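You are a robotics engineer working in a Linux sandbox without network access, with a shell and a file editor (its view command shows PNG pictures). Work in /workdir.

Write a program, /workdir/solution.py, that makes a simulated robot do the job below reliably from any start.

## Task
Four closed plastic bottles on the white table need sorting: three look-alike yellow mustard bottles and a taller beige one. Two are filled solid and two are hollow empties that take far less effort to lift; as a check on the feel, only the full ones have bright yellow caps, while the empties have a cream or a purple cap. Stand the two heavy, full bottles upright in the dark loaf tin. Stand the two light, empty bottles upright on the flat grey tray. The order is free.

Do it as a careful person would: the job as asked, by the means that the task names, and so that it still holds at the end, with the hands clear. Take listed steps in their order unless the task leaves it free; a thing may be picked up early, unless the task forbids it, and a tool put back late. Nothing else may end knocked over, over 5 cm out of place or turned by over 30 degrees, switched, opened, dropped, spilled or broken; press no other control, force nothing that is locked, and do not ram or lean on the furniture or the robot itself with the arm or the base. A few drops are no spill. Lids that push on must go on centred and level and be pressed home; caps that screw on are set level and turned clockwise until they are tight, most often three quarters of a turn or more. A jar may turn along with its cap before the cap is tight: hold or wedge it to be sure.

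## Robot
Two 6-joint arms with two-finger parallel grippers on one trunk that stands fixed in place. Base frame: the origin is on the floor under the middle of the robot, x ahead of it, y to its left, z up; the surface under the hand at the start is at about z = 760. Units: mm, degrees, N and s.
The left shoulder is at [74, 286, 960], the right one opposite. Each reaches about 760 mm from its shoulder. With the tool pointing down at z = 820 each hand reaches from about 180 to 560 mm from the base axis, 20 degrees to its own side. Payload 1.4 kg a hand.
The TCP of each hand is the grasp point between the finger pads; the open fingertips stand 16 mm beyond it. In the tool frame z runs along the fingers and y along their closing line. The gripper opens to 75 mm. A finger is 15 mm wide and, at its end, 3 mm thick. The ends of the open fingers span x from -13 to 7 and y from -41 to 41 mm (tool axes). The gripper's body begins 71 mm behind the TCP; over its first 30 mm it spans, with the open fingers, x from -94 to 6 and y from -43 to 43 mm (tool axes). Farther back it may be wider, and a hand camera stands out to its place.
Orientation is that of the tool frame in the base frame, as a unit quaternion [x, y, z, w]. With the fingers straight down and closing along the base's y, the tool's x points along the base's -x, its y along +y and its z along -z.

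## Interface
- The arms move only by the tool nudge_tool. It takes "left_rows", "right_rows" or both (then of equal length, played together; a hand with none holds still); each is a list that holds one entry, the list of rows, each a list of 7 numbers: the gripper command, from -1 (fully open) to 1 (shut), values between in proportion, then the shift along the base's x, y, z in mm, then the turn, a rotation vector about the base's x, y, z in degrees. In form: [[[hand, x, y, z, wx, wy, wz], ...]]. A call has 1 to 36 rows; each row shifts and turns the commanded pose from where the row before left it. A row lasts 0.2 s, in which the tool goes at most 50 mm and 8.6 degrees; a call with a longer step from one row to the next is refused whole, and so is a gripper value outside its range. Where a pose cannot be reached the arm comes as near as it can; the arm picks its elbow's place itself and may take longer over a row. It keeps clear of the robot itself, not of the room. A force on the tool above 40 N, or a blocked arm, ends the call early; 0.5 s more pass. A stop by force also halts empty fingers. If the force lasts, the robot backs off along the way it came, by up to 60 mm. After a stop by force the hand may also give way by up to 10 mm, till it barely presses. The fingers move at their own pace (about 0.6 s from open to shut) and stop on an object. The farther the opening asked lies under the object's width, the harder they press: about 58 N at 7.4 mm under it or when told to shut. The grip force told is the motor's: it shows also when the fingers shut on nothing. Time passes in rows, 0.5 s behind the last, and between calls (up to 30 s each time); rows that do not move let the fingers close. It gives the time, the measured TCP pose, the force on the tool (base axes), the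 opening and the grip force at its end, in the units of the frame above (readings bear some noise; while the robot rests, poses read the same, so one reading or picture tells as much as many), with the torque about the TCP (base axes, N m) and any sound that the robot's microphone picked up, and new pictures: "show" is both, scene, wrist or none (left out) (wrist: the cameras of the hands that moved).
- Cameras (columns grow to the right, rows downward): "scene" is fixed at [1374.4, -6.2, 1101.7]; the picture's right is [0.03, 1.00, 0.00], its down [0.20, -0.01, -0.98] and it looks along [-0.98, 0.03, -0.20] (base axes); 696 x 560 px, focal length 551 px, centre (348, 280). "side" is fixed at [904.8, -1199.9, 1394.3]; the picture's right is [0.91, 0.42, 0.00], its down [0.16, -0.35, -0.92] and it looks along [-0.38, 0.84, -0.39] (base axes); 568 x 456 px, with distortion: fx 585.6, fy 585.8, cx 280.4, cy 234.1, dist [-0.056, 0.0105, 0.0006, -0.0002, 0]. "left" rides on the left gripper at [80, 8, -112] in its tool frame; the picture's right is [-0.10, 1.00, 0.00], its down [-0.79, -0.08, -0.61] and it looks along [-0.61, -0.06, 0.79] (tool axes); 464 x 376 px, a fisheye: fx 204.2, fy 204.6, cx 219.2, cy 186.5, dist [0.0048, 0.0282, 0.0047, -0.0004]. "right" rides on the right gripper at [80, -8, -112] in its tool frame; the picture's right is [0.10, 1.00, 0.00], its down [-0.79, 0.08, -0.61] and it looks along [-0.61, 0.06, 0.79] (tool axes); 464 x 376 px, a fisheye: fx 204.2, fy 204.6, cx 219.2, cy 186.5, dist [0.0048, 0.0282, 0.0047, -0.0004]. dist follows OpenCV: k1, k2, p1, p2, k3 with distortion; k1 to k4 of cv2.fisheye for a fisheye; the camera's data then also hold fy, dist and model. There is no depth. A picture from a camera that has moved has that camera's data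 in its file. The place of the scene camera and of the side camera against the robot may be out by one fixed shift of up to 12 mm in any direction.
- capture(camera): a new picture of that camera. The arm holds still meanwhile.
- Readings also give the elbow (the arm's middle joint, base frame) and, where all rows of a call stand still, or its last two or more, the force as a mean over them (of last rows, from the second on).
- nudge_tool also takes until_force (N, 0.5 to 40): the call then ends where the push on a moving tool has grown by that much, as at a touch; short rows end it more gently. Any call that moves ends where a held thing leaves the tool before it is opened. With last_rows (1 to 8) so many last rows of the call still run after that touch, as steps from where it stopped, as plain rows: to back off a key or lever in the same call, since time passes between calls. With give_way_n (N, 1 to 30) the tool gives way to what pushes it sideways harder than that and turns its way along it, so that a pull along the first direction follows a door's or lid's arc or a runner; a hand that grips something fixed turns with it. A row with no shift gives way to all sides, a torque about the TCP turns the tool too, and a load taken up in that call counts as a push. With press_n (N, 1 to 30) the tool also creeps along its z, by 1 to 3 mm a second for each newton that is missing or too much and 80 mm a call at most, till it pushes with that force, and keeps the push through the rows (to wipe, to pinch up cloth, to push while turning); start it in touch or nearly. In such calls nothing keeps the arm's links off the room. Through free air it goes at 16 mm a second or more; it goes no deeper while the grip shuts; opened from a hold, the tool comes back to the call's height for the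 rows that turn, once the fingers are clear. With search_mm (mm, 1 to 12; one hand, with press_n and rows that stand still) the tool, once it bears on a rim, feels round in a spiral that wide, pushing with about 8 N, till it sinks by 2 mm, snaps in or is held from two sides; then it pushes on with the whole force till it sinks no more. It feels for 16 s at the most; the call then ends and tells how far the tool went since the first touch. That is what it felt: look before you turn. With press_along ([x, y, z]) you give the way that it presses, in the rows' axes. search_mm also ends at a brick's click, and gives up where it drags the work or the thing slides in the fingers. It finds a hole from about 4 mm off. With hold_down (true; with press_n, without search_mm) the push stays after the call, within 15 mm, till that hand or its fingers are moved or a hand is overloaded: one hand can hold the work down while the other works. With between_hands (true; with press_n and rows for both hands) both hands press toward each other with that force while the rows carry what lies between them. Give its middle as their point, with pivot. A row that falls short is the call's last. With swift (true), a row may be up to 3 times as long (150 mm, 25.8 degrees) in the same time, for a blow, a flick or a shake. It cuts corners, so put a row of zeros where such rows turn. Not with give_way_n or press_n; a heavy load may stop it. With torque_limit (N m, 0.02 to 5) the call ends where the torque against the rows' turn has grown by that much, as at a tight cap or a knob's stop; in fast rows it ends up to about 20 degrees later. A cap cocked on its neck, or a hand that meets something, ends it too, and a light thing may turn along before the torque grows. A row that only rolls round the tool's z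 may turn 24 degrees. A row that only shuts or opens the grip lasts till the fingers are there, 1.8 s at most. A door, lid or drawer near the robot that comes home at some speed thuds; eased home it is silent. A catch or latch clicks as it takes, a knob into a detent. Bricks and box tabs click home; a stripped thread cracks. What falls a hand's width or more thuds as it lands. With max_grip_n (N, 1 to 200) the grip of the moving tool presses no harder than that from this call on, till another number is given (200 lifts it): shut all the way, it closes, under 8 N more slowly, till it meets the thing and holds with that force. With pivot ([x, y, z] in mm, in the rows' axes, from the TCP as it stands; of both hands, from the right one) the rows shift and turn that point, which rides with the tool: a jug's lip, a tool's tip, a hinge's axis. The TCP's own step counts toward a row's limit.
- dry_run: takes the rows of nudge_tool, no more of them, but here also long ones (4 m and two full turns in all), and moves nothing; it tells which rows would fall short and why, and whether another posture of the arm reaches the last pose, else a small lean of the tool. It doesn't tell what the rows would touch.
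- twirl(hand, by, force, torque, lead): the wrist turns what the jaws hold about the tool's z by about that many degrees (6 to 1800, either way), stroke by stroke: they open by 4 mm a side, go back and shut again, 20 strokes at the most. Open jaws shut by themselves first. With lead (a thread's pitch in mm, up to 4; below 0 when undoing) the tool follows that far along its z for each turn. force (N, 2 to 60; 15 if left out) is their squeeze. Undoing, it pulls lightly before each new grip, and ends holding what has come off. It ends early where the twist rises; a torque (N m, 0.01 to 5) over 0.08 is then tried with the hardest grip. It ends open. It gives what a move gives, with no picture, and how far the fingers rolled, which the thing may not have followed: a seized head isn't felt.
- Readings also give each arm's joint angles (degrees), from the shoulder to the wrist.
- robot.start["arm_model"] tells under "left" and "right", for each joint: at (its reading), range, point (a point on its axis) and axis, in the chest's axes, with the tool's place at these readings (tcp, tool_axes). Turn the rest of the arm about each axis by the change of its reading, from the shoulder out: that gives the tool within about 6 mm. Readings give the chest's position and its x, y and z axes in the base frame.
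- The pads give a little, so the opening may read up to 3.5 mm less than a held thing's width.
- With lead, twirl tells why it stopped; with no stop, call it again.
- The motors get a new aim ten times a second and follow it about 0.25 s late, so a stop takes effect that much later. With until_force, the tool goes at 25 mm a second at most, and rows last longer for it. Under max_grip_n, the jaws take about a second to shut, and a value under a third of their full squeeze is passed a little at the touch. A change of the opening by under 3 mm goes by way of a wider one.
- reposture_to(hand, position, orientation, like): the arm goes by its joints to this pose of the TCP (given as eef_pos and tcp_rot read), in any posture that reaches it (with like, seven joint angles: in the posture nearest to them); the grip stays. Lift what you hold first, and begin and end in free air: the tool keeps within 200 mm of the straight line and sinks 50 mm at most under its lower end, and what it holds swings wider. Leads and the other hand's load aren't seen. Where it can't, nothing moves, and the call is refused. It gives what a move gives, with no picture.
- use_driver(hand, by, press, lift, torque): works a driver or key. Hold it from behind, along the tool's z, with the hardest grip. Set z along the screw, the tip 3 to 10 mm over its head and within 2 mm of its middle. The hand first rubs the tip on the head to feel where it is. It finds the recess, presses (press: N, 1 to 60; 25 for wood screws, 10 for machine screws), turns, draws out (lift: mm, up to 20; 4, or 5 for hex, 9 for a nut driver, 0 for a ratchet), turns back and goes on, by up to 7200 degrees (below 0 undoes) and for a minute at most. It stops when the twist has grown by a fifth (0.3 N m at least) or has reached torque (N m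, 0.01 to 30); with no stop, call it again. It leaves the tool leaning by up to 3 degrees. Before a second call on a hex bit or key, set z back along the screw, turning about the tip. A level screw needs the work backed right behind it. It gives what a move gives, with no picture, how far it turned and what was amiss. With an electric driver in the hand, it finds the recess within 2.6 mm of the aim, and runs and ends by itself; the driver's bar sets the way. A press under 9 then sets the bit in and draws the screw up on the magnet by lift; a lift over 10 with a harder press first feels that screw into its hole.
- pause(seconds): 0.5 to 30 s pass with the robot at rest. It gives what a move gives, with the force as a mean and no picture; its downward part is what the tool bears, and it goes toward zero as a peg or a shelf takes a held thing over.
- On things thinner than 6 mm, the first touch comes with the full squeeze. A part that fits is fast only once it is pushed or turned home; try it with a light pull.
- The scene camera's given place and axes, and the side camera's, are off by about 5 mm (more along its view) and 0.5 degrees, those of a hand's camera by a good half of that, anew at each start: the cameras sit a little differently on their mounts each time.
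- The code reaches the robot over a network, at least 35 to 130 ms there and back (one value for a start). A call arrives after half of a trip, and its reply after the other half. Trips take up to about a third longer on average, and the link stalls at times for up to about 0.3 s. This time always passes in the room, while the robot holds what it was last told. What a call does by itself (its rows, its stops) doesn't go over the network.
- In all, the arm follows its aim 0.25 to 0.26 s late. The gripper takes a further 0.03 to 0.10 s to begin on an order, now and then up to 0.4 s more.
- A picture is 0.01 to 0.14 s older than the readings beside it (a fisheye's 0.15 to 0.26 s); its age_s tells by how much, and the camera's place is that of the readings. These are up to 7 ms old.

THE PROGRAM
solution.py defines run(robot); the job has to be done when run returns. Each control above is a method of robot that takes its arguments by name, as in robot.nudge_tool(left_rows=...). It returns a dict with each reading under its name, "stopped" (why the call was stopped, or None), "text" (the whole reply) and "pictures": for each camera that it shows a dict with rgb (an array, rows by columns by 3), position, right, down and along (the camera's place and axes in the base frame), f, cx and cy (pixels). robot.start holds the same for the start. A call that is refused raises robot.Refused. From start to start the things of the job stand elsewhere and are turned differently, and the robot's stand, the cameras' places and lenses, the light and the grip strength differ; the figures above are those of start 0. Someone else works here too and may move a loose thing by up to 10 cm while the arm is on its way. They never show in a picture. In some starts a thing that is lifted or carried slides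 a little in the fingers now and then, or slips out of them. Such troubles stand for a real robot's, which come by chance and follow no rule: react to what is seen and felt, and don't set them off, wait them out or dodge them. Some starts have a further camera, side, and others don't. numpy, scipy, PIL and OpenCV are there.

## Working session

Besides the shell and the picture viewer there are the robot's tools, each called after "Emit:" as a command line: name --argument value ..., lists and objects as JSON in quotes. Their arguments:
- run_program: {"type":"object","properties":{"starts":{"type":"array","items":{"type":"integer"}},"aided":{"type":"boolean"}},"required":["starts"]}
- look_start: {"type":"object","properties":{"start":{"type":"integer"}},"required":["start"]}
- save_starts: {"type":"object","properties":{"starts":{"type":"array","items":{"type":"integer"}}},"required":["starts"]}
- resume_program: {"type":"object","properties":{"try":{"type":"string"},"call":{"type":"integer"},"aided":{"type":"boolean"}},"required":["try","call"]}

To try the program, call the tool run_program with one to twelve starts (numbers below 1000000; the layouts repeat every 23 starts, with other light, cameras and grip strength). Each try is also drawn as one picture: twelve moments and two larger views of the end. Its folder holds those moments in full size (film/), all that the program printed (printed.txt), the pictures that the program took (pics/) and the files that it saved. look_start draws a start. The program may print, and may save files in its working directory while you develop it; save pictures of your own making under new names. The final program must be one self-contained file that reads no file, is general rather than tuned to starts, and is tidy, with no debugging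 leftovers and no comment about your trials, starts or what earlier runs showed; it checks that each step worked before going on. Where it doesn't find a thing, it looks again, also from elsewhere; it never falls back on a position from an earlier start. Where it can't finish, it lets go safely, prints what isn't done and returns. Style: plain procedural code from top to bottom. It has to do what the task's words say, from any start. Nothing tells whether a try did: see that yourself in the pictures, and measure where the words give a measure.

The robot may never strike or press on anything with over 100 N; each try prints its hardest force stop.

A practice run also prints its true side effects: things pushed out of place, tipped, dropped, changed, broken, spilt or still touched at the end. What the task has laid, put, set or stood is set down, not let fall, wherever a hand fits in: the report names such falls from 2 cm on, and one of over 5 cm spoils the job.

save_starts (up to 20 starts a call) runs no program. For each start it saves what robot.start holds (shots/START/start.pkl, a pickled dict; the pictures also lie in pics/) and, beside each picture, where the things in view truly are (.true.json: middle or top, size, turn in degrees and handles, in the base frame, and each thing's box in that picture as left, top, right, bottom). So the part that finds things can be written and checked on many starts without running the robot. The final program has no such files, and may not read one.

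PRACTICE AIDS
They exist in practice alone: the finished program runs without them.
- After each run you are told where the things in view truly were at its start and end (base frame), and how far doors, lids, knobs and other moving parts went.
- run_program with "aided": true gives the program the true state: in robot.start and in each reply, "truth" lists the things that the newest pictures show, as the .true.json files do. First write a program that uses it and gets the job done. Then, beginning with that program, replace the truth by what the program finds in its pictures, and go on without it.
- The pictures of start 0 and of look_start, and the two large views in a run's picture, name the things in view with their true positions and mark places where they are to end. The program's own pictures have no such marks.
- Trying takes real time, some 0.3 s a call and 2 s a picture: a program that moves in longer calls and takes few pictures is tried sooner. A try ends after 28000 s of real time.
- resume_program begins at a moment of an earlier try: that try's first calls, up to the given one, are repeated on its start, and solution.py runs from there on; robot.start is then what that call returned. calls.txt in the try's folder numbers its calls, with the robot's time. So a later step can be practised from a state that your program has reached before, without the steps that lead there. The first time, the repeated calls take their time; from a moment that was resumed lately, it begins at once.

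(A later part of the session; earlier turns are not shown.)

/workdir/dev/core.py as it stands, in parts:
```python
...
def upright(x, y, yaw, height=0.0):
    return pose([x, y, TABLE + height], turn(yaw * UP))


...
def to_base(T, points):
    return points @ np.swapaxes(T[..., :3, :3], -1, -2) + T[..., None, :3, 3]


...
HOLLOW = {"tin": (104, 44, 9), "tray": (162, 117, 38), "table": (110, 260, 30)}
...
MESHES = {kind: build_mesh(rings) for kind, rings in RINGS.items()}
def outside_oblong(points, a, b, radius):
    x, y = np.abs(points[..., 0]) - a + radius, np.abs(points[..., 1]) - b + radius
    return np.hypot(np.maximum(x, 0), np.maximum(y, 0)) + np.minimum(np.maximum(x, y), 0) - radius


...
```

View /workdir/runs/019_start404/film.png

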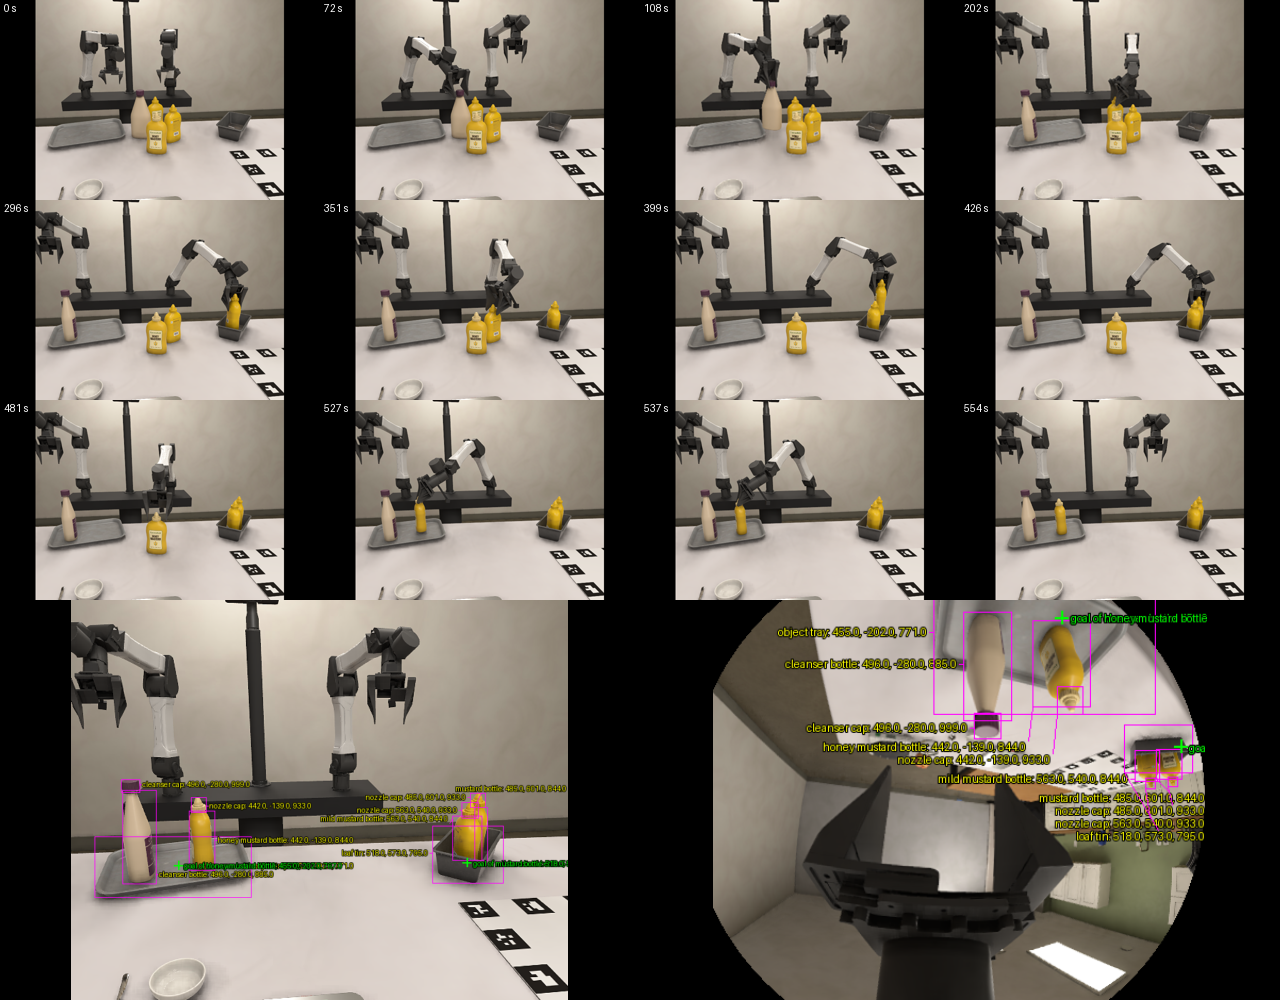

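```bash
cd /workdir; sed -n 420,830p solution.py
```

```text
    corners, depths, owners = [np.zeros((1, 4, 2))], [[1e5]], [[-1]]
    for index, thing in enumerate(things):
        front, depth = facing(view, thing)
        if thing["kind"] in HOLLOW:
            depth[-1] += 300
        a = project(view, to_base(thing["pose"], MESHES[thing["kind"]]["points"]))
        b = np.roll(a, -1, 1)
        corners.append(np.stack([a[:-1], b[:-1], b[1:], a[1:]], 2)[front])
        depths.append(depth[front])
        owners.append(np.full(front.sum(), index))
    corners = np.rint(np.clip(np.concatenate(corners), -2000, 2000) * 8).astype(np.int32)
    depths, owners = np.concatenate(depths), np.concatenate(owners)
    faces = np.zeros(view["blind"].shape, np.int32)
    for face in np.argsort(-depths)[1:]:
        cv2.fillConvexPoly(faces, corners[face], int(face), cv2.LINE_8, 3)
    return owners[faces], depths[faces]


def outline(view, thing):
    """Points of the thing's outline, their pixels, outward directions in the picture and colours."""
    mesh, T = MESHES[thing["kind"]], thing["pose"]
    V, N = mesh["points"], mesh["normals"]
    front, _ = facing(view, thing)
    k, j = np.nonzero(front != np.roll(front, 1, 1))
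    m, n = np.nonzero(front[1:] != front[:-1])
    starts = to_base(T, np.r_[V[k, j], V[m + 1, n]])
    ends = to_base(T, np.r_[V[k + 1, j], mesh["next"][m + 1, n]])
    normals = np.r_[N[k, j] + N[k, j - 1], N[m, n] + N[m + 1, n]] @ T[:3, :3].T
    lengths = norm(project(view, starts) - project(view, ends), axis=1) + 1e-6
    run = np.cumsum(np.r_[0, lengths])
    marks = np.arange(0.001, run[-1], max(3.0, run[-1] / 400))
    i = np.searchsorted(run, marks) - 1
    points = starts[i] + ((marks - run[i]) / lengths[i])[:, None] * (ends - starts)[i]
    spots = project(view, points)
    tangents = project(view, points + 0.01 * (ends - starts)[i]) - spots
    outward = tangents[:, ::-1] * [1, -1] / (norm(tangents, axis=1, keepdims=True) + 1e-12)
    outward *= np.sign(((project(view, points + normals[i]) - spots) * outward).sum(1))[:, None]
    return points, spots, outward, mesh["colours"][np.r_[k, m + front[m + 1, n]][i]]


def find_edges(view, things, reach):
    """For each thing's visible outline points: how far out the real edge lies, and how surely."""
    owner, depth = render(view, things)
    kinds = np.array([thing["kind"] for thing in things] + [""])
    found = []
    for index, thing in enumerate(things):
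        points, spots, outward, colours = outline(view, thing)
        beyond = spots + 2 * outward
        seen = ((pixel_at(owner, spots - outward) == index) & (kinds[pixel_at(owner, beyond)] != thing["kind"])
                & (pixel_at(depth, beyond) > norm(points - view["pose"][:3, 3], axis=1))
                & (pixel_at(view["blind"], spots) == 0) & (colours != "shadow"))
        if not seen.any():
            continue
        points, spots, outward, colours = points[seen], spots[seen], outward[seen], colours[seen]
        steps = np.arange(-reach - 2, reach + 3)
        lines = spots[:, None] + steps[:, None] * outward[:, None]
        match = np.zeros(lines.shape[:2])
        for colour in np.unique(colours):
            match[colours == colour] = blend_at(view["maps"][colour], lines[colours == colour])
        rgb = blend_at(view["image"], lines)
        slope = norm(rgb[:, 2:] - rgb[:, :-2], axis=2)
        before, here, after = slope[:, :-2], slope[:, 1:-1], slope[:, 2:]
        sure = (np.clip(match[:, :-4] - match[:, 4:], 0, 1) * (here >= before) * (here >= after)
                * (pixel_at(view["blind"], lines[:, 2:-2]) == 0))
        best = np.arange(len(points)), (sure * np.sqrt(here) * np.exp(-0.7 * (steps[2:-2] / reach) ** 2)).argmax(1)
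        fine = 0.5 * (before - after) / np.minimum(before - 2 * here + after, -1e-6)
        found.append((index, points, spots, outward, steps[best[1] + 2] + np.clip(fine[best], -0.5, 0.5),
                      sure[best] * ramp(here[best], 0.03, 0.15)))
    return found


def fit(views, things, reaches=(12, 8, 5, 3, 3)):
    """Move things and cameras, each within its doubt of its guess, till outlines meet edges."""
    items = things + views
    stiffness = block_diag(*[inv(item["doubt"]) for item in items])
    for reach in reaches:
        rows, offsets, weights = [np.zeros((0, len(stiffness)))], [[]], [[]]
        ties = np.eye(len(stiffness))
        for number, view in enumerate(views, len(things)):
            for index, thing in enumerate(things):
                if thing["hand"] == view["name"]:
                    thing["guess"] = view["pose"] @ thing["from camera"]
                    ties[6 * index:6 * index + 6, 6 * number:6 * number + 6] = -carry_step(
                        view["pose"][:3, 3], thing["pose"][:3, 3])
            for index, points, spots, outward, offset, weight in find_edges(view, things, reach):
                pull = np.stack([((project(view, points + 0.1 * axis) - spots) * outward).sum(1) * 10
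                                 for axis in np.eye(3)], 1)
                row = np.zeros((len(points), len(stiffness)))
                for i, sign in ((index, 1), (number, -1)):
                    lever = points - items[i]["pose"][:3, 3]
                    row[:, 6 * i:6 * i + 6] = sign * np.c_[pull, np.radians(np.cross(lever, pull))]
                rows.append(row)
                offsets.append(offset)
                weights.append(weight)
        J, offsets, weights = np.concatenate(rows), np.concatenate(offsets), np.concatenate(weights)
        strain = np.concatenate([step_between(item["guess"], item["pose"]) for item in items])
        change = np.zeros(len(stiffness))
        for scale in reach / np.array([1, 2, 3, 4]):
            trust = 0.5 * weights / (1 + ((offsets - J @ change) / scale) ** 2) ** 2
            normal = (J.T * trust) @ J + ties.T @ stiffness @ ties
            change = np.linalg.solve(normal, J.T @ (trust * offsets) - ties.T @ stiffness @ strain)
        for item, step in zip(items, change.reshape(-1, 6)):
            item["pose"] = moved(item["pose"], step)
    remaining = inv(normal).reshape(len(items), 6, len(items), 6)
    for number, item in enumerate(items):
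        item["doubt left"] = remaining[number, :, number]


def support(views, things):
    """For each thing, how many points of its outline lie on a real edge, and how many are in sight."""
    hits, counts = np.zeros((2, len(things)))
    for view in views:
        for index, _, _, _, offset, weight in find_edges(view, things, 3):
            hits[index] += ((weight > 0.2) & (np.abs(offset) < 1.5)).sum()
            counts[index] += len(offset)
    return hits, counts


def aimed(view, things, reach=40):
    """The camera's pose, turned so that the things' silhouettes cover their colours as well as they can."""
    owner, _ = render(view, things)
    overlap = 0
    for kind in set(thing["kind"] for thing in things):
        shape = np.isin(owner, [i for i, thing in enumerate(things) if thing["kind"] == kind]).astype(np.float32)
        evidence = np.pad((view["maps"][kind] - 0.3) * (view["blind"] == 0), reach).astype(np.float32)
        overlap += cv2.matchTemplate(evidence, shape - cv2.GaussianBlur(shape, (0, 0), 6), cv2.TM_CCORR)
    shift = np.arange(-reach, reach + 1)
    right, down = np.array(cv2.minMaxLoc(overlap - 0.02 * (shift ** 2 + shift[:, None] ** 2))[3]) - reach
    return view["pose"] @ pose([0, 0, 0], turn(np.degrees([down, -right, 0]) / view["picture"]["f"]))


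# ---------------------------------------------------------------- finding things

CELL = 10
CORNER, FAR_CORNER = np.array([130, -760, TABLE + 5]), np.array([1000, 860, TABLE + 250])
GRID = np.stack(np.meshgrid(*map(np.arange, CORNER, FAR_CORNER, [CELL] * 3), indexing="ij"), -1)
# How far a held bottle or a hand's camera may be from its guess: three shifts, three turns.
PINCHED = covariance(1, 1, 1.5, 1.5, 1.5, 1.5)
LOST = covariance(15, 15, 15, 4, 4, 4)


def guessed(T, shift, twist):
    """A guess for a loose thing with this much doubt; one that stands can only slide and turn on its ground."""
    lift, tip = (0.05, 0.05) if is_upright(T) else (shift, twist)
    return {"pose": T, "guess": T, "doubt": covariance(shift, shift, lift, tip, tip, twist)}


def cell_votes(views, kind, others):
    """For each cell over the table, how much the pictures speak for a thing of this kind in it, beside the others."""
    cells = GRID[:, :, :BLOCKS[kind][-1][-1] // CELL + 1]
    votes = np.zeros(cells.shape[:3])
    kinds = np.array([other["kind"] for other in others] + [""])
    for view in views:
        maps = view["maps"]
        vote = 2 * maps[kind] - 1 + np.maximum(np.maximum(maps["mustard"], maps["tall"]) - maps[kind], 0)
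        owner, depth = render(view, others)
        spots = project(view, cells)
        hidden = pixel_at(depth, spots) < norm(cells - view["pose"][:3, 3], axis=-1) - 10
        votes += pixel_at(vote * (view["blind"] == 0) * (kinds[owner] != kind), spots) * ~hidden
    votes[distance_to([other for other in others if other["kind"] not in HOLLOW], cells) < 0] = -2
    return votes


def search(votes, kind, fallen=False):
    """The pose, standing or fallen, in which a thing of this kind gathers the most votes."""
    points = RANDOM.uniform([-180, -135, 0], [180, 135, 246], (20000, 3))
    points = points[distance_to([{"kind": kind, "pose": np.eye(4)}], points) < -3][:150]

    def poses(numbers):
        T = pose([0, 0, 0], Rotation.from_euler("ZYZ", numbers[..., 3:], degrees=True).as_matrix())
        turned = to_base(T, points)
        T[..., :3, 3] = numbers[..., :3] - turned.mean(-2) * (1 - UP) - turned.min(-2) * UP
        return T

    def cost(numbers):
        cells = np.rint((to_base(poses(numbers), points) - CORNER) / CELL).astype(int)
        return -votes.flat[np.ravel_multi_index(np.moveaxis(cells, -1, 0), votes.shape, mode="clip")].mean(-1)

    low = np.r_[CORNER[:2], TABLE + 3, -180, 15 * fallen, 0]
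    high = np.r_[FAR_CORNER[:2], TABLE + 3 + 70 * fallen, 180, 100 * fallen, 180 * fallen]
    return poses(evolve(cost, low, high, 3000)[0])


def likely_poses(views, kind, others, fallen):
    """Poses from which to fit a thing that has to be found anew, turned and, if it may have fallen, end for end."""
    votes = cell_votes(views, kind, others)
    starts = [standing(others, kind, search(votes, kind))]
    if fallen:
        T = search(votes, kind, fallen)
        starts += [T, T @ pose(GRIPS[kind]["cap"][0] * UP, turn([180, 0, 0]))]
    return [T @ pose([0, 0, 0], turn(yaw * UP)) for T in starts for yaw in (0, 60, 120)]


def doubtful(views, things, share, needed=0):
    """Indices of the things with less than this share of their outline on edges, or with too few edge points."""
    hits, counts = support(views, things)
    return list(np.nonzero((hits + 12 < (counts + 12) * share) | (hits < needed))[0])


def astray(view, things, share):
    """Whether a hand's picture as a whole has less than this share of the outlines on edges."""
    hits, counts = support([view], things)
    return view["name"] in HANDS and hits.sum() + 12 < share * (counts.sum() + 12)


def explanations(views, things):
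    """Changes, each to one of the fitted things or views, that might make the outlines match better."""
    suspects, missing = doubtful(views, things, 0.62, 30), doubtful(views, things, 0.55, 30)
    for index, thing in enumerate(things):
        step = step_between(thing["guess"], thing["pose"])
        if index in suspects or step @ inv(thing["doubt"]) @ step > 4:
            if thing["hand"]:
                for slide in pose(np.outer([0, -15, -30, -45, -60, -75], UP), np.eye(3)):
                    yield index, {"pose": thing["guess"] @ slide, "from camera": thing["from camera"] @ slide,
                                  "doubt": 16 * thing["doubt"]}
                continue
            fallen = index in missing and thing["kind"] not in HOLLOW
            for T in [thing["pose"]] + likely_poses(views, thing["kind"], things[:index] + things[index + 1:], fallen):
                yield index, guessed(T, 50, 30)
    for number, view in enumerate(views, len(things)):
        if astray(view, things, 0.62):
            starts = [moved(view["guess"], shift) for shift in 18 * np.r_[np.eye(6)[:3], -np.eye(6)[:3], [[0] * 6]]]
            for T in [view["pose"]] + [aimed(dict(view, pose=start), things) for start in starts]:
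                yield number, {"pose": T, "doubt": LOST}


def oddness(thing):
    """How much better a pose has to match for being unlikely: fallen over, or even sunk into the table."""
    sunk = to_base(thing["pose"], MESHES[thing["kind"]]["points"])[..., 2].min() < TABLE - 12
    return 100 * sunk + 20 * (tilt_of(thing["pose"]) > 25)


def trial(views, things, number, change):
    """Fit copies of the things and views after a change to one; give the copies and how well they match."""
    items = [dict(item) for item in things + views]
    items[number].update(change)
    things, views = items[:len(things)], items[len(things):]
    fit(views, things)
    hits, counts = support(views, things)
    return items, (hits - 0.4 * counts).sum() - sum(map(oddness, things))


def settle(views, things):
    """Fit the things and views, and adopt one explanation after another while that makes them match better."""
    outcome, best = trial(views, things, 0, {})
    for _ in range(6):
        options = [(*trial(views, things, number, change), number)
                   for number, change in explanations(outcome[len(things):], outcome[:len(things)])]
        if max([match for _, match, _ in options], default=best) < best + 10:
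            break
        outcome, best, number = max(options, key=lambda option: option[1])
        (things + views)[number].update(outcome[number])
    for item, fitted in zip(things + views, outcome):
        item.update(fitted)


def find_all(views):
    """All six things from scratch, while the hands' cameras are still only roughly known."""
    things = []
    for kind in KINDS:
        found = standing(things, kind, search(cell_votes(views, kind, things), kind))
        things.append(dict(guessed(found, 50, 30), kind=kind, hand=None, tries=0, dropped=False))
        if len(things) >= 3:
            for view in views:
                if view["name"] in HANDS:
                    view["pose"] = aimed(view, things)
            fit(views, things, (12, 8, 5))
    fit(views, things, (20, 14, 8))
    settle(views, things)
    return things


def read_caps(views, things):
    """Note how pale each mustard bottle's cap is: the share of blue in it."""
    owners = [render(view, things)[0] for view in views]
    for index, thing in enumerate(things):
        if thing["kind"] == "mustard":
            cap = to_base(thing["pose"], np.mgrid[-4:5:4, -4:5:4, 158:175:4].reshape(3, -1).T)
            samples = [thing.get("paleness", 0.42)]
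            for view, owner in zip(views, owners):
                spots = project(view, cap)
                seen = (pixel_at(owner, spots) == index) & (pixel_at(view["blind"], spots) == 0)
                red, _, blue = pixel_at(view["image"], spots[seen]).T
                samples.extend(blue / (red + 0.01))
            thing["paleness"] = np.median(samples)


def calibrate_mount(camera, views):
    """Shift a hand camera on its mount till the open fingertips appear where its pictures show them."""
    lightest = np.max([view["image"][..., 0] for view in views], 0)
    view = dict(views[0], pose=camera["mount"])
    tips = FINGERTIP * [[1, 1, 1], [1, -1, 1]]
    spots = project(view, tips)
    window = np.mgrid[-16:16:0.25, -14:24:0.25].T
    offsets = []
    for spot in spots:
        _, blobs = cv2.connectedComponents((blend_at(lightest, spot + window) < 0.47).astype(np.uint8))
        finger = (blobs == np.bincount(blobs[-1], blobs[-1] > 0).argmax()) & (blobs > 0)
        top = finger.any(1).argmax()
        if not 4 < top < 110 or finger[top + 3].sum() > 32:
            return
        offsets += [window[top + 3][finger[top + 3], 0].mean(), window[top, 0, 1] - 0.4]
    J = np.stack([(project(view, tips - axis) - spots).ravel() for axis in np.eye(3)], 1)
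    shift = np.linalg.solve(J.T @ J + 0.08 * np.eye(3), J.T @ offsets)
    camera["mount"] = moved(camera["mount"], np.r_[shift, 0, 0, 0])


# ---------------------------------------------------------------- keeping track

def new_world(robot):
    world = {"robot": robot, "reading": robot.start, "cameras": list(robot.start["pictures"]), "things": []}
    for name, picture in robot.start["pictures"].items():
        if name in HANDS:
            world[name] = {"mount": inv(read_pose(world, name)) @ camera_pose(picture), "faults": np.zeros(24),
                           "doubt": FAULTS, "grip": OPEN, "load": 0.0, "held": None, "hold": np.eye(4)}
        else:
            world[name] = {"pose": camera_pose(picture), "doubt": covariance(9, 9, 9, 0.5, 0.5, 0.5)}
    return world


def take_view(world, name):
    return make_view(world, name, world["robot"].capture(camera=name)["pictures"][name])


def keep_camera(world, view):
    """Take over what a fit has told of a fixed camera's place or of an arm's faults."""
    camera = world[view["name"]]
    if view["name"] not in HANDS:
        camera.update(pose=view["pose"], doubt=covariance(0.3, 0.3, 0.3, 0.02, 0.02, 0.02))
        return
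    tool, steps = view["pose"] @ inv(camera["mount"]), fault_steps(view["name"], view["read"])
    to_tool = carry_step(view["pose"][:3, 3], tool[:3, 3])
    before, after = steps @ camera["doubt"] @ steps.T, to_tool @ view["doubt left"] @ to_tool.T
    gain = camera["doubt"] @ steps.T @ inv(before)
    camera["faults"] = camera["faults"] + gain @ (step_between(view["read"], tool) - steps @ camera["faults"])
    camera["doubt"] = camera["doubt"] + gain @ (after - before) @ gain.T + FAULT_DRIFT


def judge_bottles(world):
    """Take the two bottles for full that feel heaviest, as far as they were lifted, and have the yellowest caps."""
    def heaviness(bottle):
        return (bottle.get("weight", 2.7) - 2.7) / 2 + (0.42 - bottle.get("paleness", 0.62)) / 0.2

    for rank, bottle in enumerate(sorted(world["things"][2:], key=heaviness)):
        bottle["full"] = rank >= 2


def conclude(world, views):
    """Take over the outcome of a fit; tell whether the pictures of all cameras bear it out."""
    things = world["things"]
    steady = [view for view in views if not astray(view, things, 0.5)]
    for view in steady:
        keep_camera(world, view)
    unsure = doubtful(views, things, [0.58 if thing["hand"] else 0.45 for thing in things])
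    for index, thing in enumerate(things):
        thing["sure"] = index not in unsure
        if thing["hand"]:
            world[thing["hand"]]["hold"] = inv(true_pose(world, thing["hand"])) @ thing["pose"]
        elif is_upright(thing["pose"]):
            thing["pose"] = standing(things, thing["kind"], thing["pose"])
    if not any(thing["hand"] for thing in things):
        read_caps(steady, things)
        judge_bottles(world)
    return not unsure and len(steady) == len(views)


def expect(world):
    """Guess that the things are where they were, or where the hand that holds one has taken it."""
    for thing in world["things"]:
        thing.update(guessed(thing["pose"], 3, 3), before=thing["pose"], hand=None)
        for hand in HANDS:
            if world[hand]["held"] is thing:
                tool = true_pose(world, hand)
                T = tool @ world[hand]["hold"]
                to_foot = carry_step(tool[:3, 3], T[:3, 3])
                thing.update(pose=T, doubt=to_foot @ PINCHED @ to_foot.T, hand=hand)
                thing["from camera"] = inv(world[hand]["mount"]) @ world[hand]["hold"]


def has_moved(thing):
    step = step_between(thing["before"], thing["pose"])
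    return not thing["hand"] and (norm(step[:3]) > 12 or norm(step[3:]) > 12)


def look(world):
    """Bring the world up to date from all cameras; tell whether all is clearly seen and nothing has moved."""
    things, views = world["things"], [take_view(world, name) for name in world["cameras"]]
    expect(world)
    settle(views, things)
    return conclude(world, views) and not any(has_moved(thing) for thing in things)


# ---------------------------------------------------------------- planning

CARRY = 30  # height of a carried bottle over the table
ENTRY = {"tin": 92, "tray": 42, "table": CARRY}  # height over its spot from which a bottle comes down
SNUGNESS = {"tin": 2.5, "tray": 0.6, "table": 0.6}


def penalty(slack):
    """Small for ample slack (mm), 1 for none, and more for less."""
    room = np.maximum(slack, 0)
    return 0.9 * np.exp(-room / 10) + 0.1 * np.exp(-room / 35) - np.minimum(slack, 0) / 3


def arm_cost(world, hand, T, opening, obstacles, margin=0):
    """How near the arm comes to its joints' ends, to things and to the robot at tool poses T."""
    angles = solve_arm(hand, T)[0] - world[hand]["faults"][6:12]
    spare = np.minimum(angles - JOINT_LOW, JOINT_HIGH - angles) * [3, 3, 1.2, 3, 3, 3]
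    middles, radii = arm_balls(hand, T, opening)
    other = HANDS[hand == "left"]
```

```bash
cd /workdir; sed -n 830,1239p solution.py
```

```text
    other = HANDS[hand == "left"]
    other_middles, other_radii = arm_balls(other, true_pose(world, other), 75)
    to_other = (cdist(middles.reshape(-1, 3), other_middles) - other_radii).min(1).reshape(middles.shape[:-1])
    to_trunk = np.where(np.arange(len(radii)) < 14, middles[..., 0] - 70, 500)
    gaps = np.min([distance_to(obstacles, middles), to_other - 15, to_trunk, middles[..., 2] - TABLE], 0) - radii
    return penalty(spare).sum(-1) + penalty(gaps.min(-1) - margin)


def body_points(bottle):
    return MESHES[bottle["kind"]]["points"][2::3, ::2].reshape(-1, 3)


def place_for(world, bottle):
    return world["things"][1 if bottle["full"] else 0]


def is_placed(world, bottle):
    """Whether the bottle has been set down with all of its foot on the floor of its place."""
    place = place_for(world, bottle)
    foot = to_base(inv(place["pose"]) @ bottle["pose"], MESHES[bottle["kind"]]["points"][1])
    inside = outside_oblong(foot, *HOLLOW[place["kind"]]).max() < 6
    return inside and is_upright(bottle["pose"]) and not bottle["dropped"]


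def waiting(world):
    return [bottle for bottle in world["things"][2:] if not is_placed(world, bottle)]


def stopover_for(world, bottle):
    """A part of the bare table that both hands reach, toward the bottle's place."""
    side = 0.35 * place_for(world, bottle)["pose"][1, 3]
    return {"kind": "table", "pose": upright(np.mean(world["band"]), side, 0, -FLOOR)}


def grasp_poses(hand, bottle, part, swing, lean):
    """Tool poses with the fingertips round this part, swung aside from the straight line from the shoulder."""
    x, y, z = bottle["pose"][:3, 3]
    heading = swing + np.degrees(np.arctan2(y - FOOT[hand][1], x - FOOT[hand][0]))
    if part == "body":
        heading -= (heading - yaw_of(bottle["pose"]) + 90) % 180 - 90
        lean = np.maximum(lean, 38)
    beyond = np.interp(lean, [25, 40, 60, 90], [3, 5, 8, 13]) * (1.6 if bottle["kind"] == "tall" else 1)
    T = tool_pose(np.stack([x + beyond * np.cos(np.radians(heading)), y + beyond * np.sin(np.radians(heading)),
                            z + GRIPS[bottle["kind"]][part][0] + 0 * lean, heading, 0 * lean, lean], -1))
    return T @ pose(-FINGERTIP * [1, 0, 1], np.eye(3))


def hover(bottle, tool):
    """The rise from a tool pose that takes the fingertips well over such a bottle."""
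    return TABLE + RINGS[bottle["kind"]][-1][0] + 30 - to_base(tool, FINGERTIP * [[1, 0, 1]])[..., 2].mean()


def spot_poses(numbers):
    """A standing bottle's poses in the frame of its place, for shifts along and across it and a turn."""
    return pose(numbers * [1, 1, 0] + FLOOR * UP, turn(numbers[..., 2:] * UP))


def spot_range(place):
    a, b, _ = HOLLOW[place["kind"]]
    return np.array([a - 40, b - 30, 200])


def spot_cost(world, hand, bottle, place, spots, hold):
    """How awkward it is to stand the bottle on these spots of the place and to let go of it."""
    others = [thing for thing in world["things"] if thing is not bottle]
    T = place["pose"] @ spots
    tool, snugness = T @ inv(hold), SNUGNESS[place["kind"]]
    cost = sum(arm_cost(world, hand, raised(tool, height), 75, others)
               for height in (0, max(hover(bottle, tool), ENTRY[place["kind"]])))
    foot = to_base(spots, MESHES[bottle["kind"]]["points"][2])
    cost += penalty(-snugness * outside_oblong(foot, *HOLLOW[place["kind"]]).max(-1))
    neighbours = [thing for thing in others if thing is not place]
    cost += penalty(0.8 * snugness * distance_to(neighbours, to_base(T, body_points(bottle))).min(-1))
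    offset = T[..., :2, 3] - place["pose"][:2, 3]
    if place["kind"] == "table":
        return cost + 0.003 * norm(offset, axis=-1)
    for partner in waiting(world):
        if partner is not bottle and partner["full"] == bottle["full"]:
            approach = [150, partner["pose"][1, 3]] - place["pose"][:2, 3]
            cost += 0.6 * penalty(snugness * (2 * norm(offset, axis=-1) - 94))
            cost += 0.002 * (offset @ approach / norm(approach) + HOLLOW[place["kind"]][1])
    return cost + 0.0003 * norm(offset, axis=-1)


def plan_transfer(world, hand, bottle, part, place):
    """The grasp, in the bottle's frame, that suits both its pick-up and its set-down, and its cost."""
    others = [thing for thing in world["things"] if thing is not bottle]

    def cost(numbers):
        swing, lean = numbers[:, 0], numbers[:, 1]
        grasp = grasp_poses(hand, bottle, part, swing, lean)
        return (sum(arm_cost(world, hand, raised(grasp, height), 75, others) for height in (0, hover(bottle, grasp)))
                + spot_cost(world, hand, bottle, place, spot_poses(numbers[:, 2:]), inv(grasp) @ bottle["pose"])
                + penalty(GRIPS[bottle["kind"]][part][1]) + 0.2 * ((lean - 48) / 35) ** 2 + 0.15 * (swing / 60) ** 2)

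    reach = spot_range(place)
    numbers, least = evolve(cost, np.r_[-75, 28, -reach], np.r_[75, 88, reach], 400)
    return inv(bottle["pose"]) @ grasp_poses(hand, bottle, part, numbers[0], numbers[1]), least


def plan_spot(world, hand, place):
    """The best spot of the place for the bottle as the hand holds it, and its cost."""
    bottle, hold, reach = world[hand]["held"], world[hand]["hold"], spot_range(place)
    numbers, least = evolve(lambda numbers: spot_cost(world, hand, bottle, place, spot_poses(numbers), hold),
                            -reach, reach, 300)
    return spot_poses(numbers), least


def plan_route(world, hand, goal):
    """Tool poses that lead to the goal clear of everything; a held bottle stays upright and low."""
    bottle = world[hand]["held"]
    obstacles = [thing for thing in world["things"] if thing is not bottle]
    straight = np.linspace(tool_numbers(true_pose(world, hand)), tool_numbers(goal), 4)
    blend = np.array([np.interp(np.linspace(0, 3, 31), range(4), corner) for corner in np.eye(4)]).T

    def corners(numbers):
        return straight + np.pad(numbers.reshape(-1, 2, 6), ((0, 0), (1, 1), (0, 0)))

    def cost(numbers):
        path = blend @ corners(numbers)
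        T = tool_pose(path)
        toll = 0.06 + arm_cost(world, hand, T, opening_of(world, hand), obstacles, 12)
        if bottle:
            points = to_base(T @ world[hand]["hold"], body_points(bottle))
            height = points[..., 2].min(-1) - TABLE
            toll += penalty(distance_to(obstacles, points).min(-1) - 10) + penalty(2 * (height - 18))
            toll += 0.003 * height + 0.005 * np.abs(path[..., 0] - np.clip(path[..., 0], *world["band"]))
        lengths = norm(np.diff(path, axis=1) * [1, 1, 1, 2, 2, 2], axis=2)
        return ((toll[:, 1:] + toll[:, :-1]) * lengths).sum(1)

    reach = np.tile([220, 220, 200, 60, 0, 0 if bottle else 35], 2)
    return list(tool_pose(corners(evolve(cost, -reach, reach, 80)[0])[0, 1:]))


# ---------------------------------------------------------------- moving

# Tool poses of the left hand, high over everything: x, y, z, heading, roll, lean. The right hand's are mirrored.
PARK = [370, 380, 1130, -15, 0, 40]
VIEWPOINTS = [[380, 190, 1130, -10, 0, 38], [450, 150, 1150, 10, 0, 50], [340, 260, 1170, -30, 0, 48]]
AWKWARD = 2.8  # a plan that costs more is not carried out


def for_hand(hand, numbers):
    return tool_pose(np.multiply(numbers, [1, SIDE[hand], 1, SIDE[hand], SIDE[hand], 1]))


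def on_bottle(world, hand):
    return 28 < opening_of(world, hand) < 58


def part_with(world, hand, dropped):
    """Note that the hand holds nothing any more, and that its bottle should stand under it."""
    arm = world[hand]
    T = standing(world["things"], arm["held"]["kind"], true_pose(world, hand) @ arm["hold"])
    arm["held"].update(pose=T, dropped=dropped)
    arm.update(held=None, hold=np.eye(4), load=0.0)


def send(world, hand, steps, still=2, batch=36):
    """Play the steps and then hold still; tell whether nothing stopped the hand and nothing slipped in it."""
    arm = world[hand]
    rows = [[arm["grip"]] + [float(value) for value in step] for step in list(steps) + [[0] * 6] * still]
    for first in range(0, len(rows), batch):
        try:
            world["reading"] = world["robot"].nudge_tool(**{hand + "_rows": [rows[first:first + batch]]}, show="none")
        except world["robot"].Refused as refusal:
            print("A move was refused:", refusal)
            return False
        if arm["held"] and not on_bottle(world, hand):
            print("A bottle has slipped out of the", hand, "hand.")
            part_with(world, hand, dropped=True)
            return False
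        if arm["held"] and abs(opening_of(world, hand) - arm["width"]) > 3:
            print("A bottle has slid in the", hand, "hand.")
            arm.update(width=opening_of(world, hand), slid=True)
            return False
        if world["reading"]["stopped"]:
            return False
    return True


def move(world, hand, waypoints, pace=30):
    """Go through true tool poses at this pace (mm a row), aiming off by what the load bends the arm."""
    path = [read_pose(world, hand)]
    for waypoint in waypoints:
        start, goal = path[-1], as_read(world, hand, waypoint)
        gap = step_between(start, goal)
        count = int(max(norm(gap[:3]), 5 * norm(gap[3:])) / pace) + 1
        path += list(tool_pose(np.linspace(tool_numbers(start), tool_numbers(goal), count + 1)[1:]))
    aims = [moved(T, -sag(hand, T, world[hand]["load"])) for T in path]
    return send(world, hand, map(step_between, aims, aims[1:]), batch=4 if world[hand]["held"] else 36)


def reach(world, hand, goal):
    """Move slowly to a true tool pose and make up for what friction leaves undone; tell whether it got there."""
    for _ in range(4):
        if not move(world, hand, [goal], 10):
            return False
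        miss = step_between(true_pose(world, hand), goal)
        if norm(miss[:3]) < 2 and norm(miss[3:]) < 1.2:
            break
    return norm(miss[:3]) < 12


def travel(world, hand, goal):
    return move(world, hand, plan_route(world, hand, goal), 16 if world[hand]["held"] else 30)


def grip(world, hand, command):
    world[hand]["grip"] = command
    return send(world, hand, [], still=5)


def bear(world, hand, load):
    """Take up or give up a load without moving the hand."""
    change = sag(hand, read_pose(world, hand), world[hand]["load"] - load)
    world[hand]["load"] = load
    return send(world, hand, [change / 4] * 4)


def heft(world, hand):
    """The downward pull on the hand, or None; friction cancels between a move up and a move down."""
    forces = []
    for rise in (6, -6):
        if not send(world, hand, [[0, 0, rise, 0, 0, 0]] * 3, still=4):
            return None
        forces.append(world["reading"].get(hand + "_mean force", world["reading"][hand + "_contact_force"])[2])
    return -np.mean(forces)


def home_in(world, hand, anchor, relative, heights):
    """Bring the tool, or what it holds, down by these heights to a pose on the anchor, looking at each."""
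    arm = world[hand]
    for height in heights + heights[-1:] * 3:
        if not (reach(world, hand, raised(anchor["pose"] @ relative, height) @ inv(arm["hold"])) and look(world)):
            return False
        miss = step_between(true_pose(world, hand) @ arm["hold"], raised(anchor["pose"] @ relative, heights[-1]))
        if norm(miss[:3]) < 2.8 and norm(miss[3:]) < 2:
            return True
    return norm(miss[:3]) < 5 and norm(miss[3:]) < 5


def shortfall(world, hand):
    """How far the held bottle is below the height at which it is clear of what it stood on or in."""
    T = true_pose(world, hand) @ world[hand]["hold"]
    return TABLE + ENTRY[ground_under(world["things"], T)] - T[2, 3]


def clearance(world, hand):
    """The height of the held bottle's lowest point over what it will stand on."""
    kind, T = world[hand]["held"]["kind"], true_pose(world, hand) @ world[hand]["hold"]
    return to_base(T, MESHES[kind]["points"][1])[:, 2].min() - standing(world["things"], kind, T)[2, 3]


def lift(world, hand):
    """Raise the held bottle straight up unless it has slid to the ground; tell whether it is seen to hang clear."""
    arm = world[hand]
    for _ in range(5):
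        if not arm["held"]:
            break
        if look(world) and shortfall(world, hand) < 8:
            return True
        if arm["slid"] and clearance(world, hand) < 6:
            break
        goal = raised(true_pose(world, hand), max(shortfall(world, hand), 0))
        if bear(world, hand, FULL_WEIGHT if arm["held"]["full"] else EMPTY_WEIGHT):
            reach(world, hand, goal)
    return False


def set_down(world, hand):
    """Lower the held bottle and take its weight off the arm; tell whether it is felt and seen to stand upright."""
    lowered = raised(true_pose(world, hand), -clearance(world, hand))
    if not (move(world, hand, [lowered], 4) and bear(world, hand, 0.0)):
        return False
    stalls = 0
    for _ in range(5):
        height = read_pose(world, hand)[2, 3]
        if stalls == 2 or not send(world, hand, [[0, 0, -(max(clearance(world, hand), 0) + 3) / 3, 0, 0, 0]] * 3):
            break
        stalls += height - read_pose(world, hand)[2, 3] < 1.2
        look(world)
        if clearance(world, hand) < 0.5 + 3.5 * stalls:
            return tilt_of(world[hand]["held"]["pose"]) < 6
    return False


def let_go(world, hand, bottle):
    """Open the fingers and rise clear of the bottle."""
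    if world[hand]["held"]:
        part_with(world, hand, dropped=False)
    grip(world, hand, OPEN)
    tool = true_pose(world, hand)
    clear = raised(tool, max(hover(bottle, tool) + 8, 0))
    if not reach(world, hand, clear):
        reach(world, hand, clear)


# ---------------------------------------------------------------- the job

def survey(world):
    """Look at the table from one place after another till all six things are found; tell whether they are."""
    earlier = {hand: [make_view(world, hand, world["robot"].start["pictures"][hand])] for hand in HANDS}
    for viewpoint in VIEWPOINTS:
        views = []
        for hand in HANDS:
            for numbers in (viewpoint, PARK):
                move(world, hand, [for_hand(hand, numbers)])
                views.append(take_view(world, hand))
            calibrate_mount(world[hand], earlier[hand] + views[-2:])
        views += [take_view(world, name) for name in world["cameras"] if name not in HANDS]
        for view in views:
            guess_camera(world, view)
        world["things"] = find_all(views)
        if not doubtful(views, world["things"], 0.5, 60) and conclude(world, views):
            return True
    world["things"] = []
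    return False


def choose_transfer(world):
    """The easiest next move of a bottle, by way of the table if need be: hand, bottle and grasp, or None."""
    for destination in (place_for, stopover_for):
        options = [(*plan_transfer(world, hand, bottle, part, destination(world, bottle)), hand, bottle)
                   for bottle in waiting(world) if is_upright(bottle["pose"])
                   for hand in HANDS for part in GRIPS[bottle["kind"]]]
        options = [option for option in options if option[1] < AWKWARD]
        if options:
            grasp, _, hand, bottle = min(options, key=lambda option: option[1] + 0.2 * option[3]["tries"])
            return hand, bottle, grasp
    return None


def pick_up(world, hand, bottle, grasp):
    """Grip the bottle, lift it and weigh it against the empty hand; tell whether it hangs in the fingers."""
    bottle["tries"] += 1
    height = hover(bottle, bottle["pose"] @ grasp)
    unladen = heft(world, hand) if travel(world, hand, raised(bottle["pose"] @ grasp, height)) else None
    if unladen is None or not home_in(world, hand, bottle, grasp, [height, 0.4 * height, 0]):
        return False
    if not (grip(world, hand, SHUT) and on_bottle(world, hand)):
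        return False
    world[hand].update(held=bottle, hold=inv(true_pose(world, hand)) @ bottle["pose"],
                       width=opening_of(world, hand), slid=False)
    for _ in range(2):
        if not lift(world, hand):
            return False
        laden = heft(world, hand)
        if laden is not None:
            bottle["weight"] = laden - unladen
            judge_bottles(world)
            break
    return True


def deliver(world, hand):
    """Carry the held bottle to its place, or failing that to a stopover; tell whether it stands there."""
    arm, bottle = world[hand], world[hand]["held"]
    for attempt in range(7):
        if not lift(world, hand):
            break
        place = place_for(world, bottle)
        spot, cost = plan_spot(world, hand, place)
        if cost > AWKWARD or attempt >= 5:
            place = stopover_for(world, bottle)
            spot, _ = plan_spot(world, hand, place)
        entry = ENTRY[place["kind"]]
        heights = [entry, 80, 40, 12] if place["kind"] == "tin" else [entry, 12]
        arrived = travel(world, hand, raised(place["pose"] @ spot, entry) @ inv(arm["hold"]))
        if arrived and home_in(world, hand, place, spot, heights) and set_down(world, hand):
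            return True
    return False


def sort_bottles(world):
    """Move one bottle after another till none is left that can be moved, and end with both hands parked."""
    working = None
    for _ in range(16):
        choice = choose_transfer(world) if all(thing["sure"] for thing in world["things"]) else None
        if working and (choice is None or choice[0] != working):
            travel(world, working, for_hand(working, PARK))
            working = None
        elif choice is None:
            if all(thing["sure"] for thing in world["things"]) or not survey(world):
                return
        if choice:
            working, bottle, grasp = choice
            delivered = pick_up(world, working, bottle, grasp) and deliver(world, working)
            if world[working]["held"] and not delivered:
                set_down(world, working)
            let_go(world, working, bottle)
        look(world)
    if working:
        travel(world, working, for_hand(working, PARK))


def run(robot):
    world = new_world(robot)
    for hand in HANDS:
        x, y, z, heading, _, _ = tool_numbers(read_pose(world, hand))
        move(world, hand, [tool_pose([x, y, max(z, 1015), heading, 0, 3]), tool_pose([x, y, 1055, heading, 0, 14])])
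    if survey(world):
        depths = [thing["pose"][0, 3] for thing in world["things"]]
        world["band"] = min(depths), max(depths)
        sort_bottles(world)
    if not world["things"]:
        print("Not done: the tray, the tin and four standing bottles can't all be made out.")
    for bottle in waiting(world):
        print(f"Not done: the {bottle['kind']} bottle at {bottle['pose'][:2, 3].round()} doesn't stand",
              "in the tin." if bottle["full"] else "on the tray.")
```

```bash
cd /workdir/dev; cat > chk.py <<'EOF'
import sys; sys.path.insert(0,'/workdir/dev')
import numpy as np, core as s
def check(rows):
    for start,(tray,tin,tall,honey,mild,must) in rows.items():
        out=[]
        for name,kind,b,place,pk,z in (("tall","tall",tall,tray,"tray",885),("honey","mustard",honey,tray,"tray",844),("mild","mustard",mild,tin,"tin",844),("must","mustard",must,tin,"tin",844)):
            P=s.upright(place[0],place[1],place[2]); B=s.upright(b[0],b[1],b[3])
            foot=s.to_base(np.linalg.inv(P)@B,s.MESHES[kind]["points"][1])
            out.append(f"{name} {-s.outside_oblong(foot,*s.HOLLOW[pk]).max():5.1f} dz{b[2]-z:+d}")
        print(start,' | '.join(out))
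if __name__=="__main__": check({
400:((613,-245,-95),(417,435,-76),(624,-329,885,175),(572,-169,844,-94),(409,493,844,-107),(432,388,844,80)),
401:((528,-292,108),(435,410,-125),(573,-365,885,-160),(489,-219,844,-161),(415,371,844,61),(468,453,844,19)),
402:((574,-147,-4),(461,443,154),(644,-193,885,171),(513,-108,844,-1),(418,467,844,128),(510,421,844,123)),
403:((498,-125,179),(461,488,-2),(564,-170,885,-2),(429,-108,844,-117),(518,486,844,28),(407,485,844,-30)),
404:((455,-202,-78),(518,573,140),(496,-280,885,-167),(442,-139,844,17),(563,540,844,171),(485,601,844,-18)),
405:((522,-435,82),(533,375,90),(531,-519,885,172),(549,-377,844,-48),(530,328,844,-116),(535,430,844,57)),
406:((437,-292,-100),(570,323,2),(466,-369,885,80),(419,-222,844,-125),(627,332,844,-1),(520,322,844,30)),
407:((564,-253,-11),(423,489,-167),(645,-289,885,79),(505,-238,844,-118),(468,498,844,40),(370,477,844,-21)),
408:((465,-385,97),(500,414,173),(495,-466,885,-169),(395,-311,844,-80),(555,406,844,-158),(452,421,844,-159)),
409:((488,-355,-118),(425,305,82),(496,-439,885,-116),(545,-295,844,174),(434,356,844,-131),(417,256,844,53)),
410:((577,-414,-48),(565,430,22),(623,-485,885,-135),(538,-371,844,-123),(612,460,844,-155),(516,412,844,-149)),
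411:((554,-353,-126),(509,423,80),(548,-431,885,-124),(567,-278,844,-149),(522,476,844,46),(494,371,844,-68))})
EOF
echo "margin (mm) of each foot inside its floor, and height error"; python3 chk.py
```

```text
margin (mm) of each foot inside its floor, and height error
400 tall  52.7 dz+0 | honey  45.7 dz+0 | mild   5.5 dz+0 | must  11.0 dz+0
401 tall  51.8 dz+0 | honey  56.7 dz+0 | mild  13.2 dz+0 | must   8.0 dz+0
402 tall  44.5 dz+0 | honey  57.1 dz+0 | mild  10.7 dz+0 | must  10.1 dz+0
403 tall  46.4 dz+0 | honey  60.7 dz+0 | mild   7.2 dz+0 | must   7.9 dz+0
404 tall  49.0 dz+0 | honey  73.2 dz+0 | mild   8.1 dz+0 | must  14.5 dz+0
405 tall  52.3 dz+0 | honey  60.6 dz+0 | mild  10.5 dz+0 | must   9.2 dz+0
406 tall  47.2 dz+0 | honey  55.6 dz+0 | mild   5.4 dz+0 | must  12.0 dz+0
407 tall  49.1 dz+0 | honey  72.3 dz+0 | mild  11.8 dz+0 | must  10.7 dz+0
408 tall  50.7 dz+0 | honey  32.4 dz+0 | mild   8.4 dz+0 | must  11.7 dz+0
409 tall  43.6 dz+0 | honey  53.0 dz+0 | mild   9.4 dz+0 | must  11.3 dz+0
410 tall  51.4 dz+0 | honey  75.5 dz+0 | mild   7.9 dz+0 | must  10.4 dz+0
411 tall  49.1 dz+0 | honey  52.8 dz+0 | mild   7.3 dz+0 | must   5.7 dz+0
```

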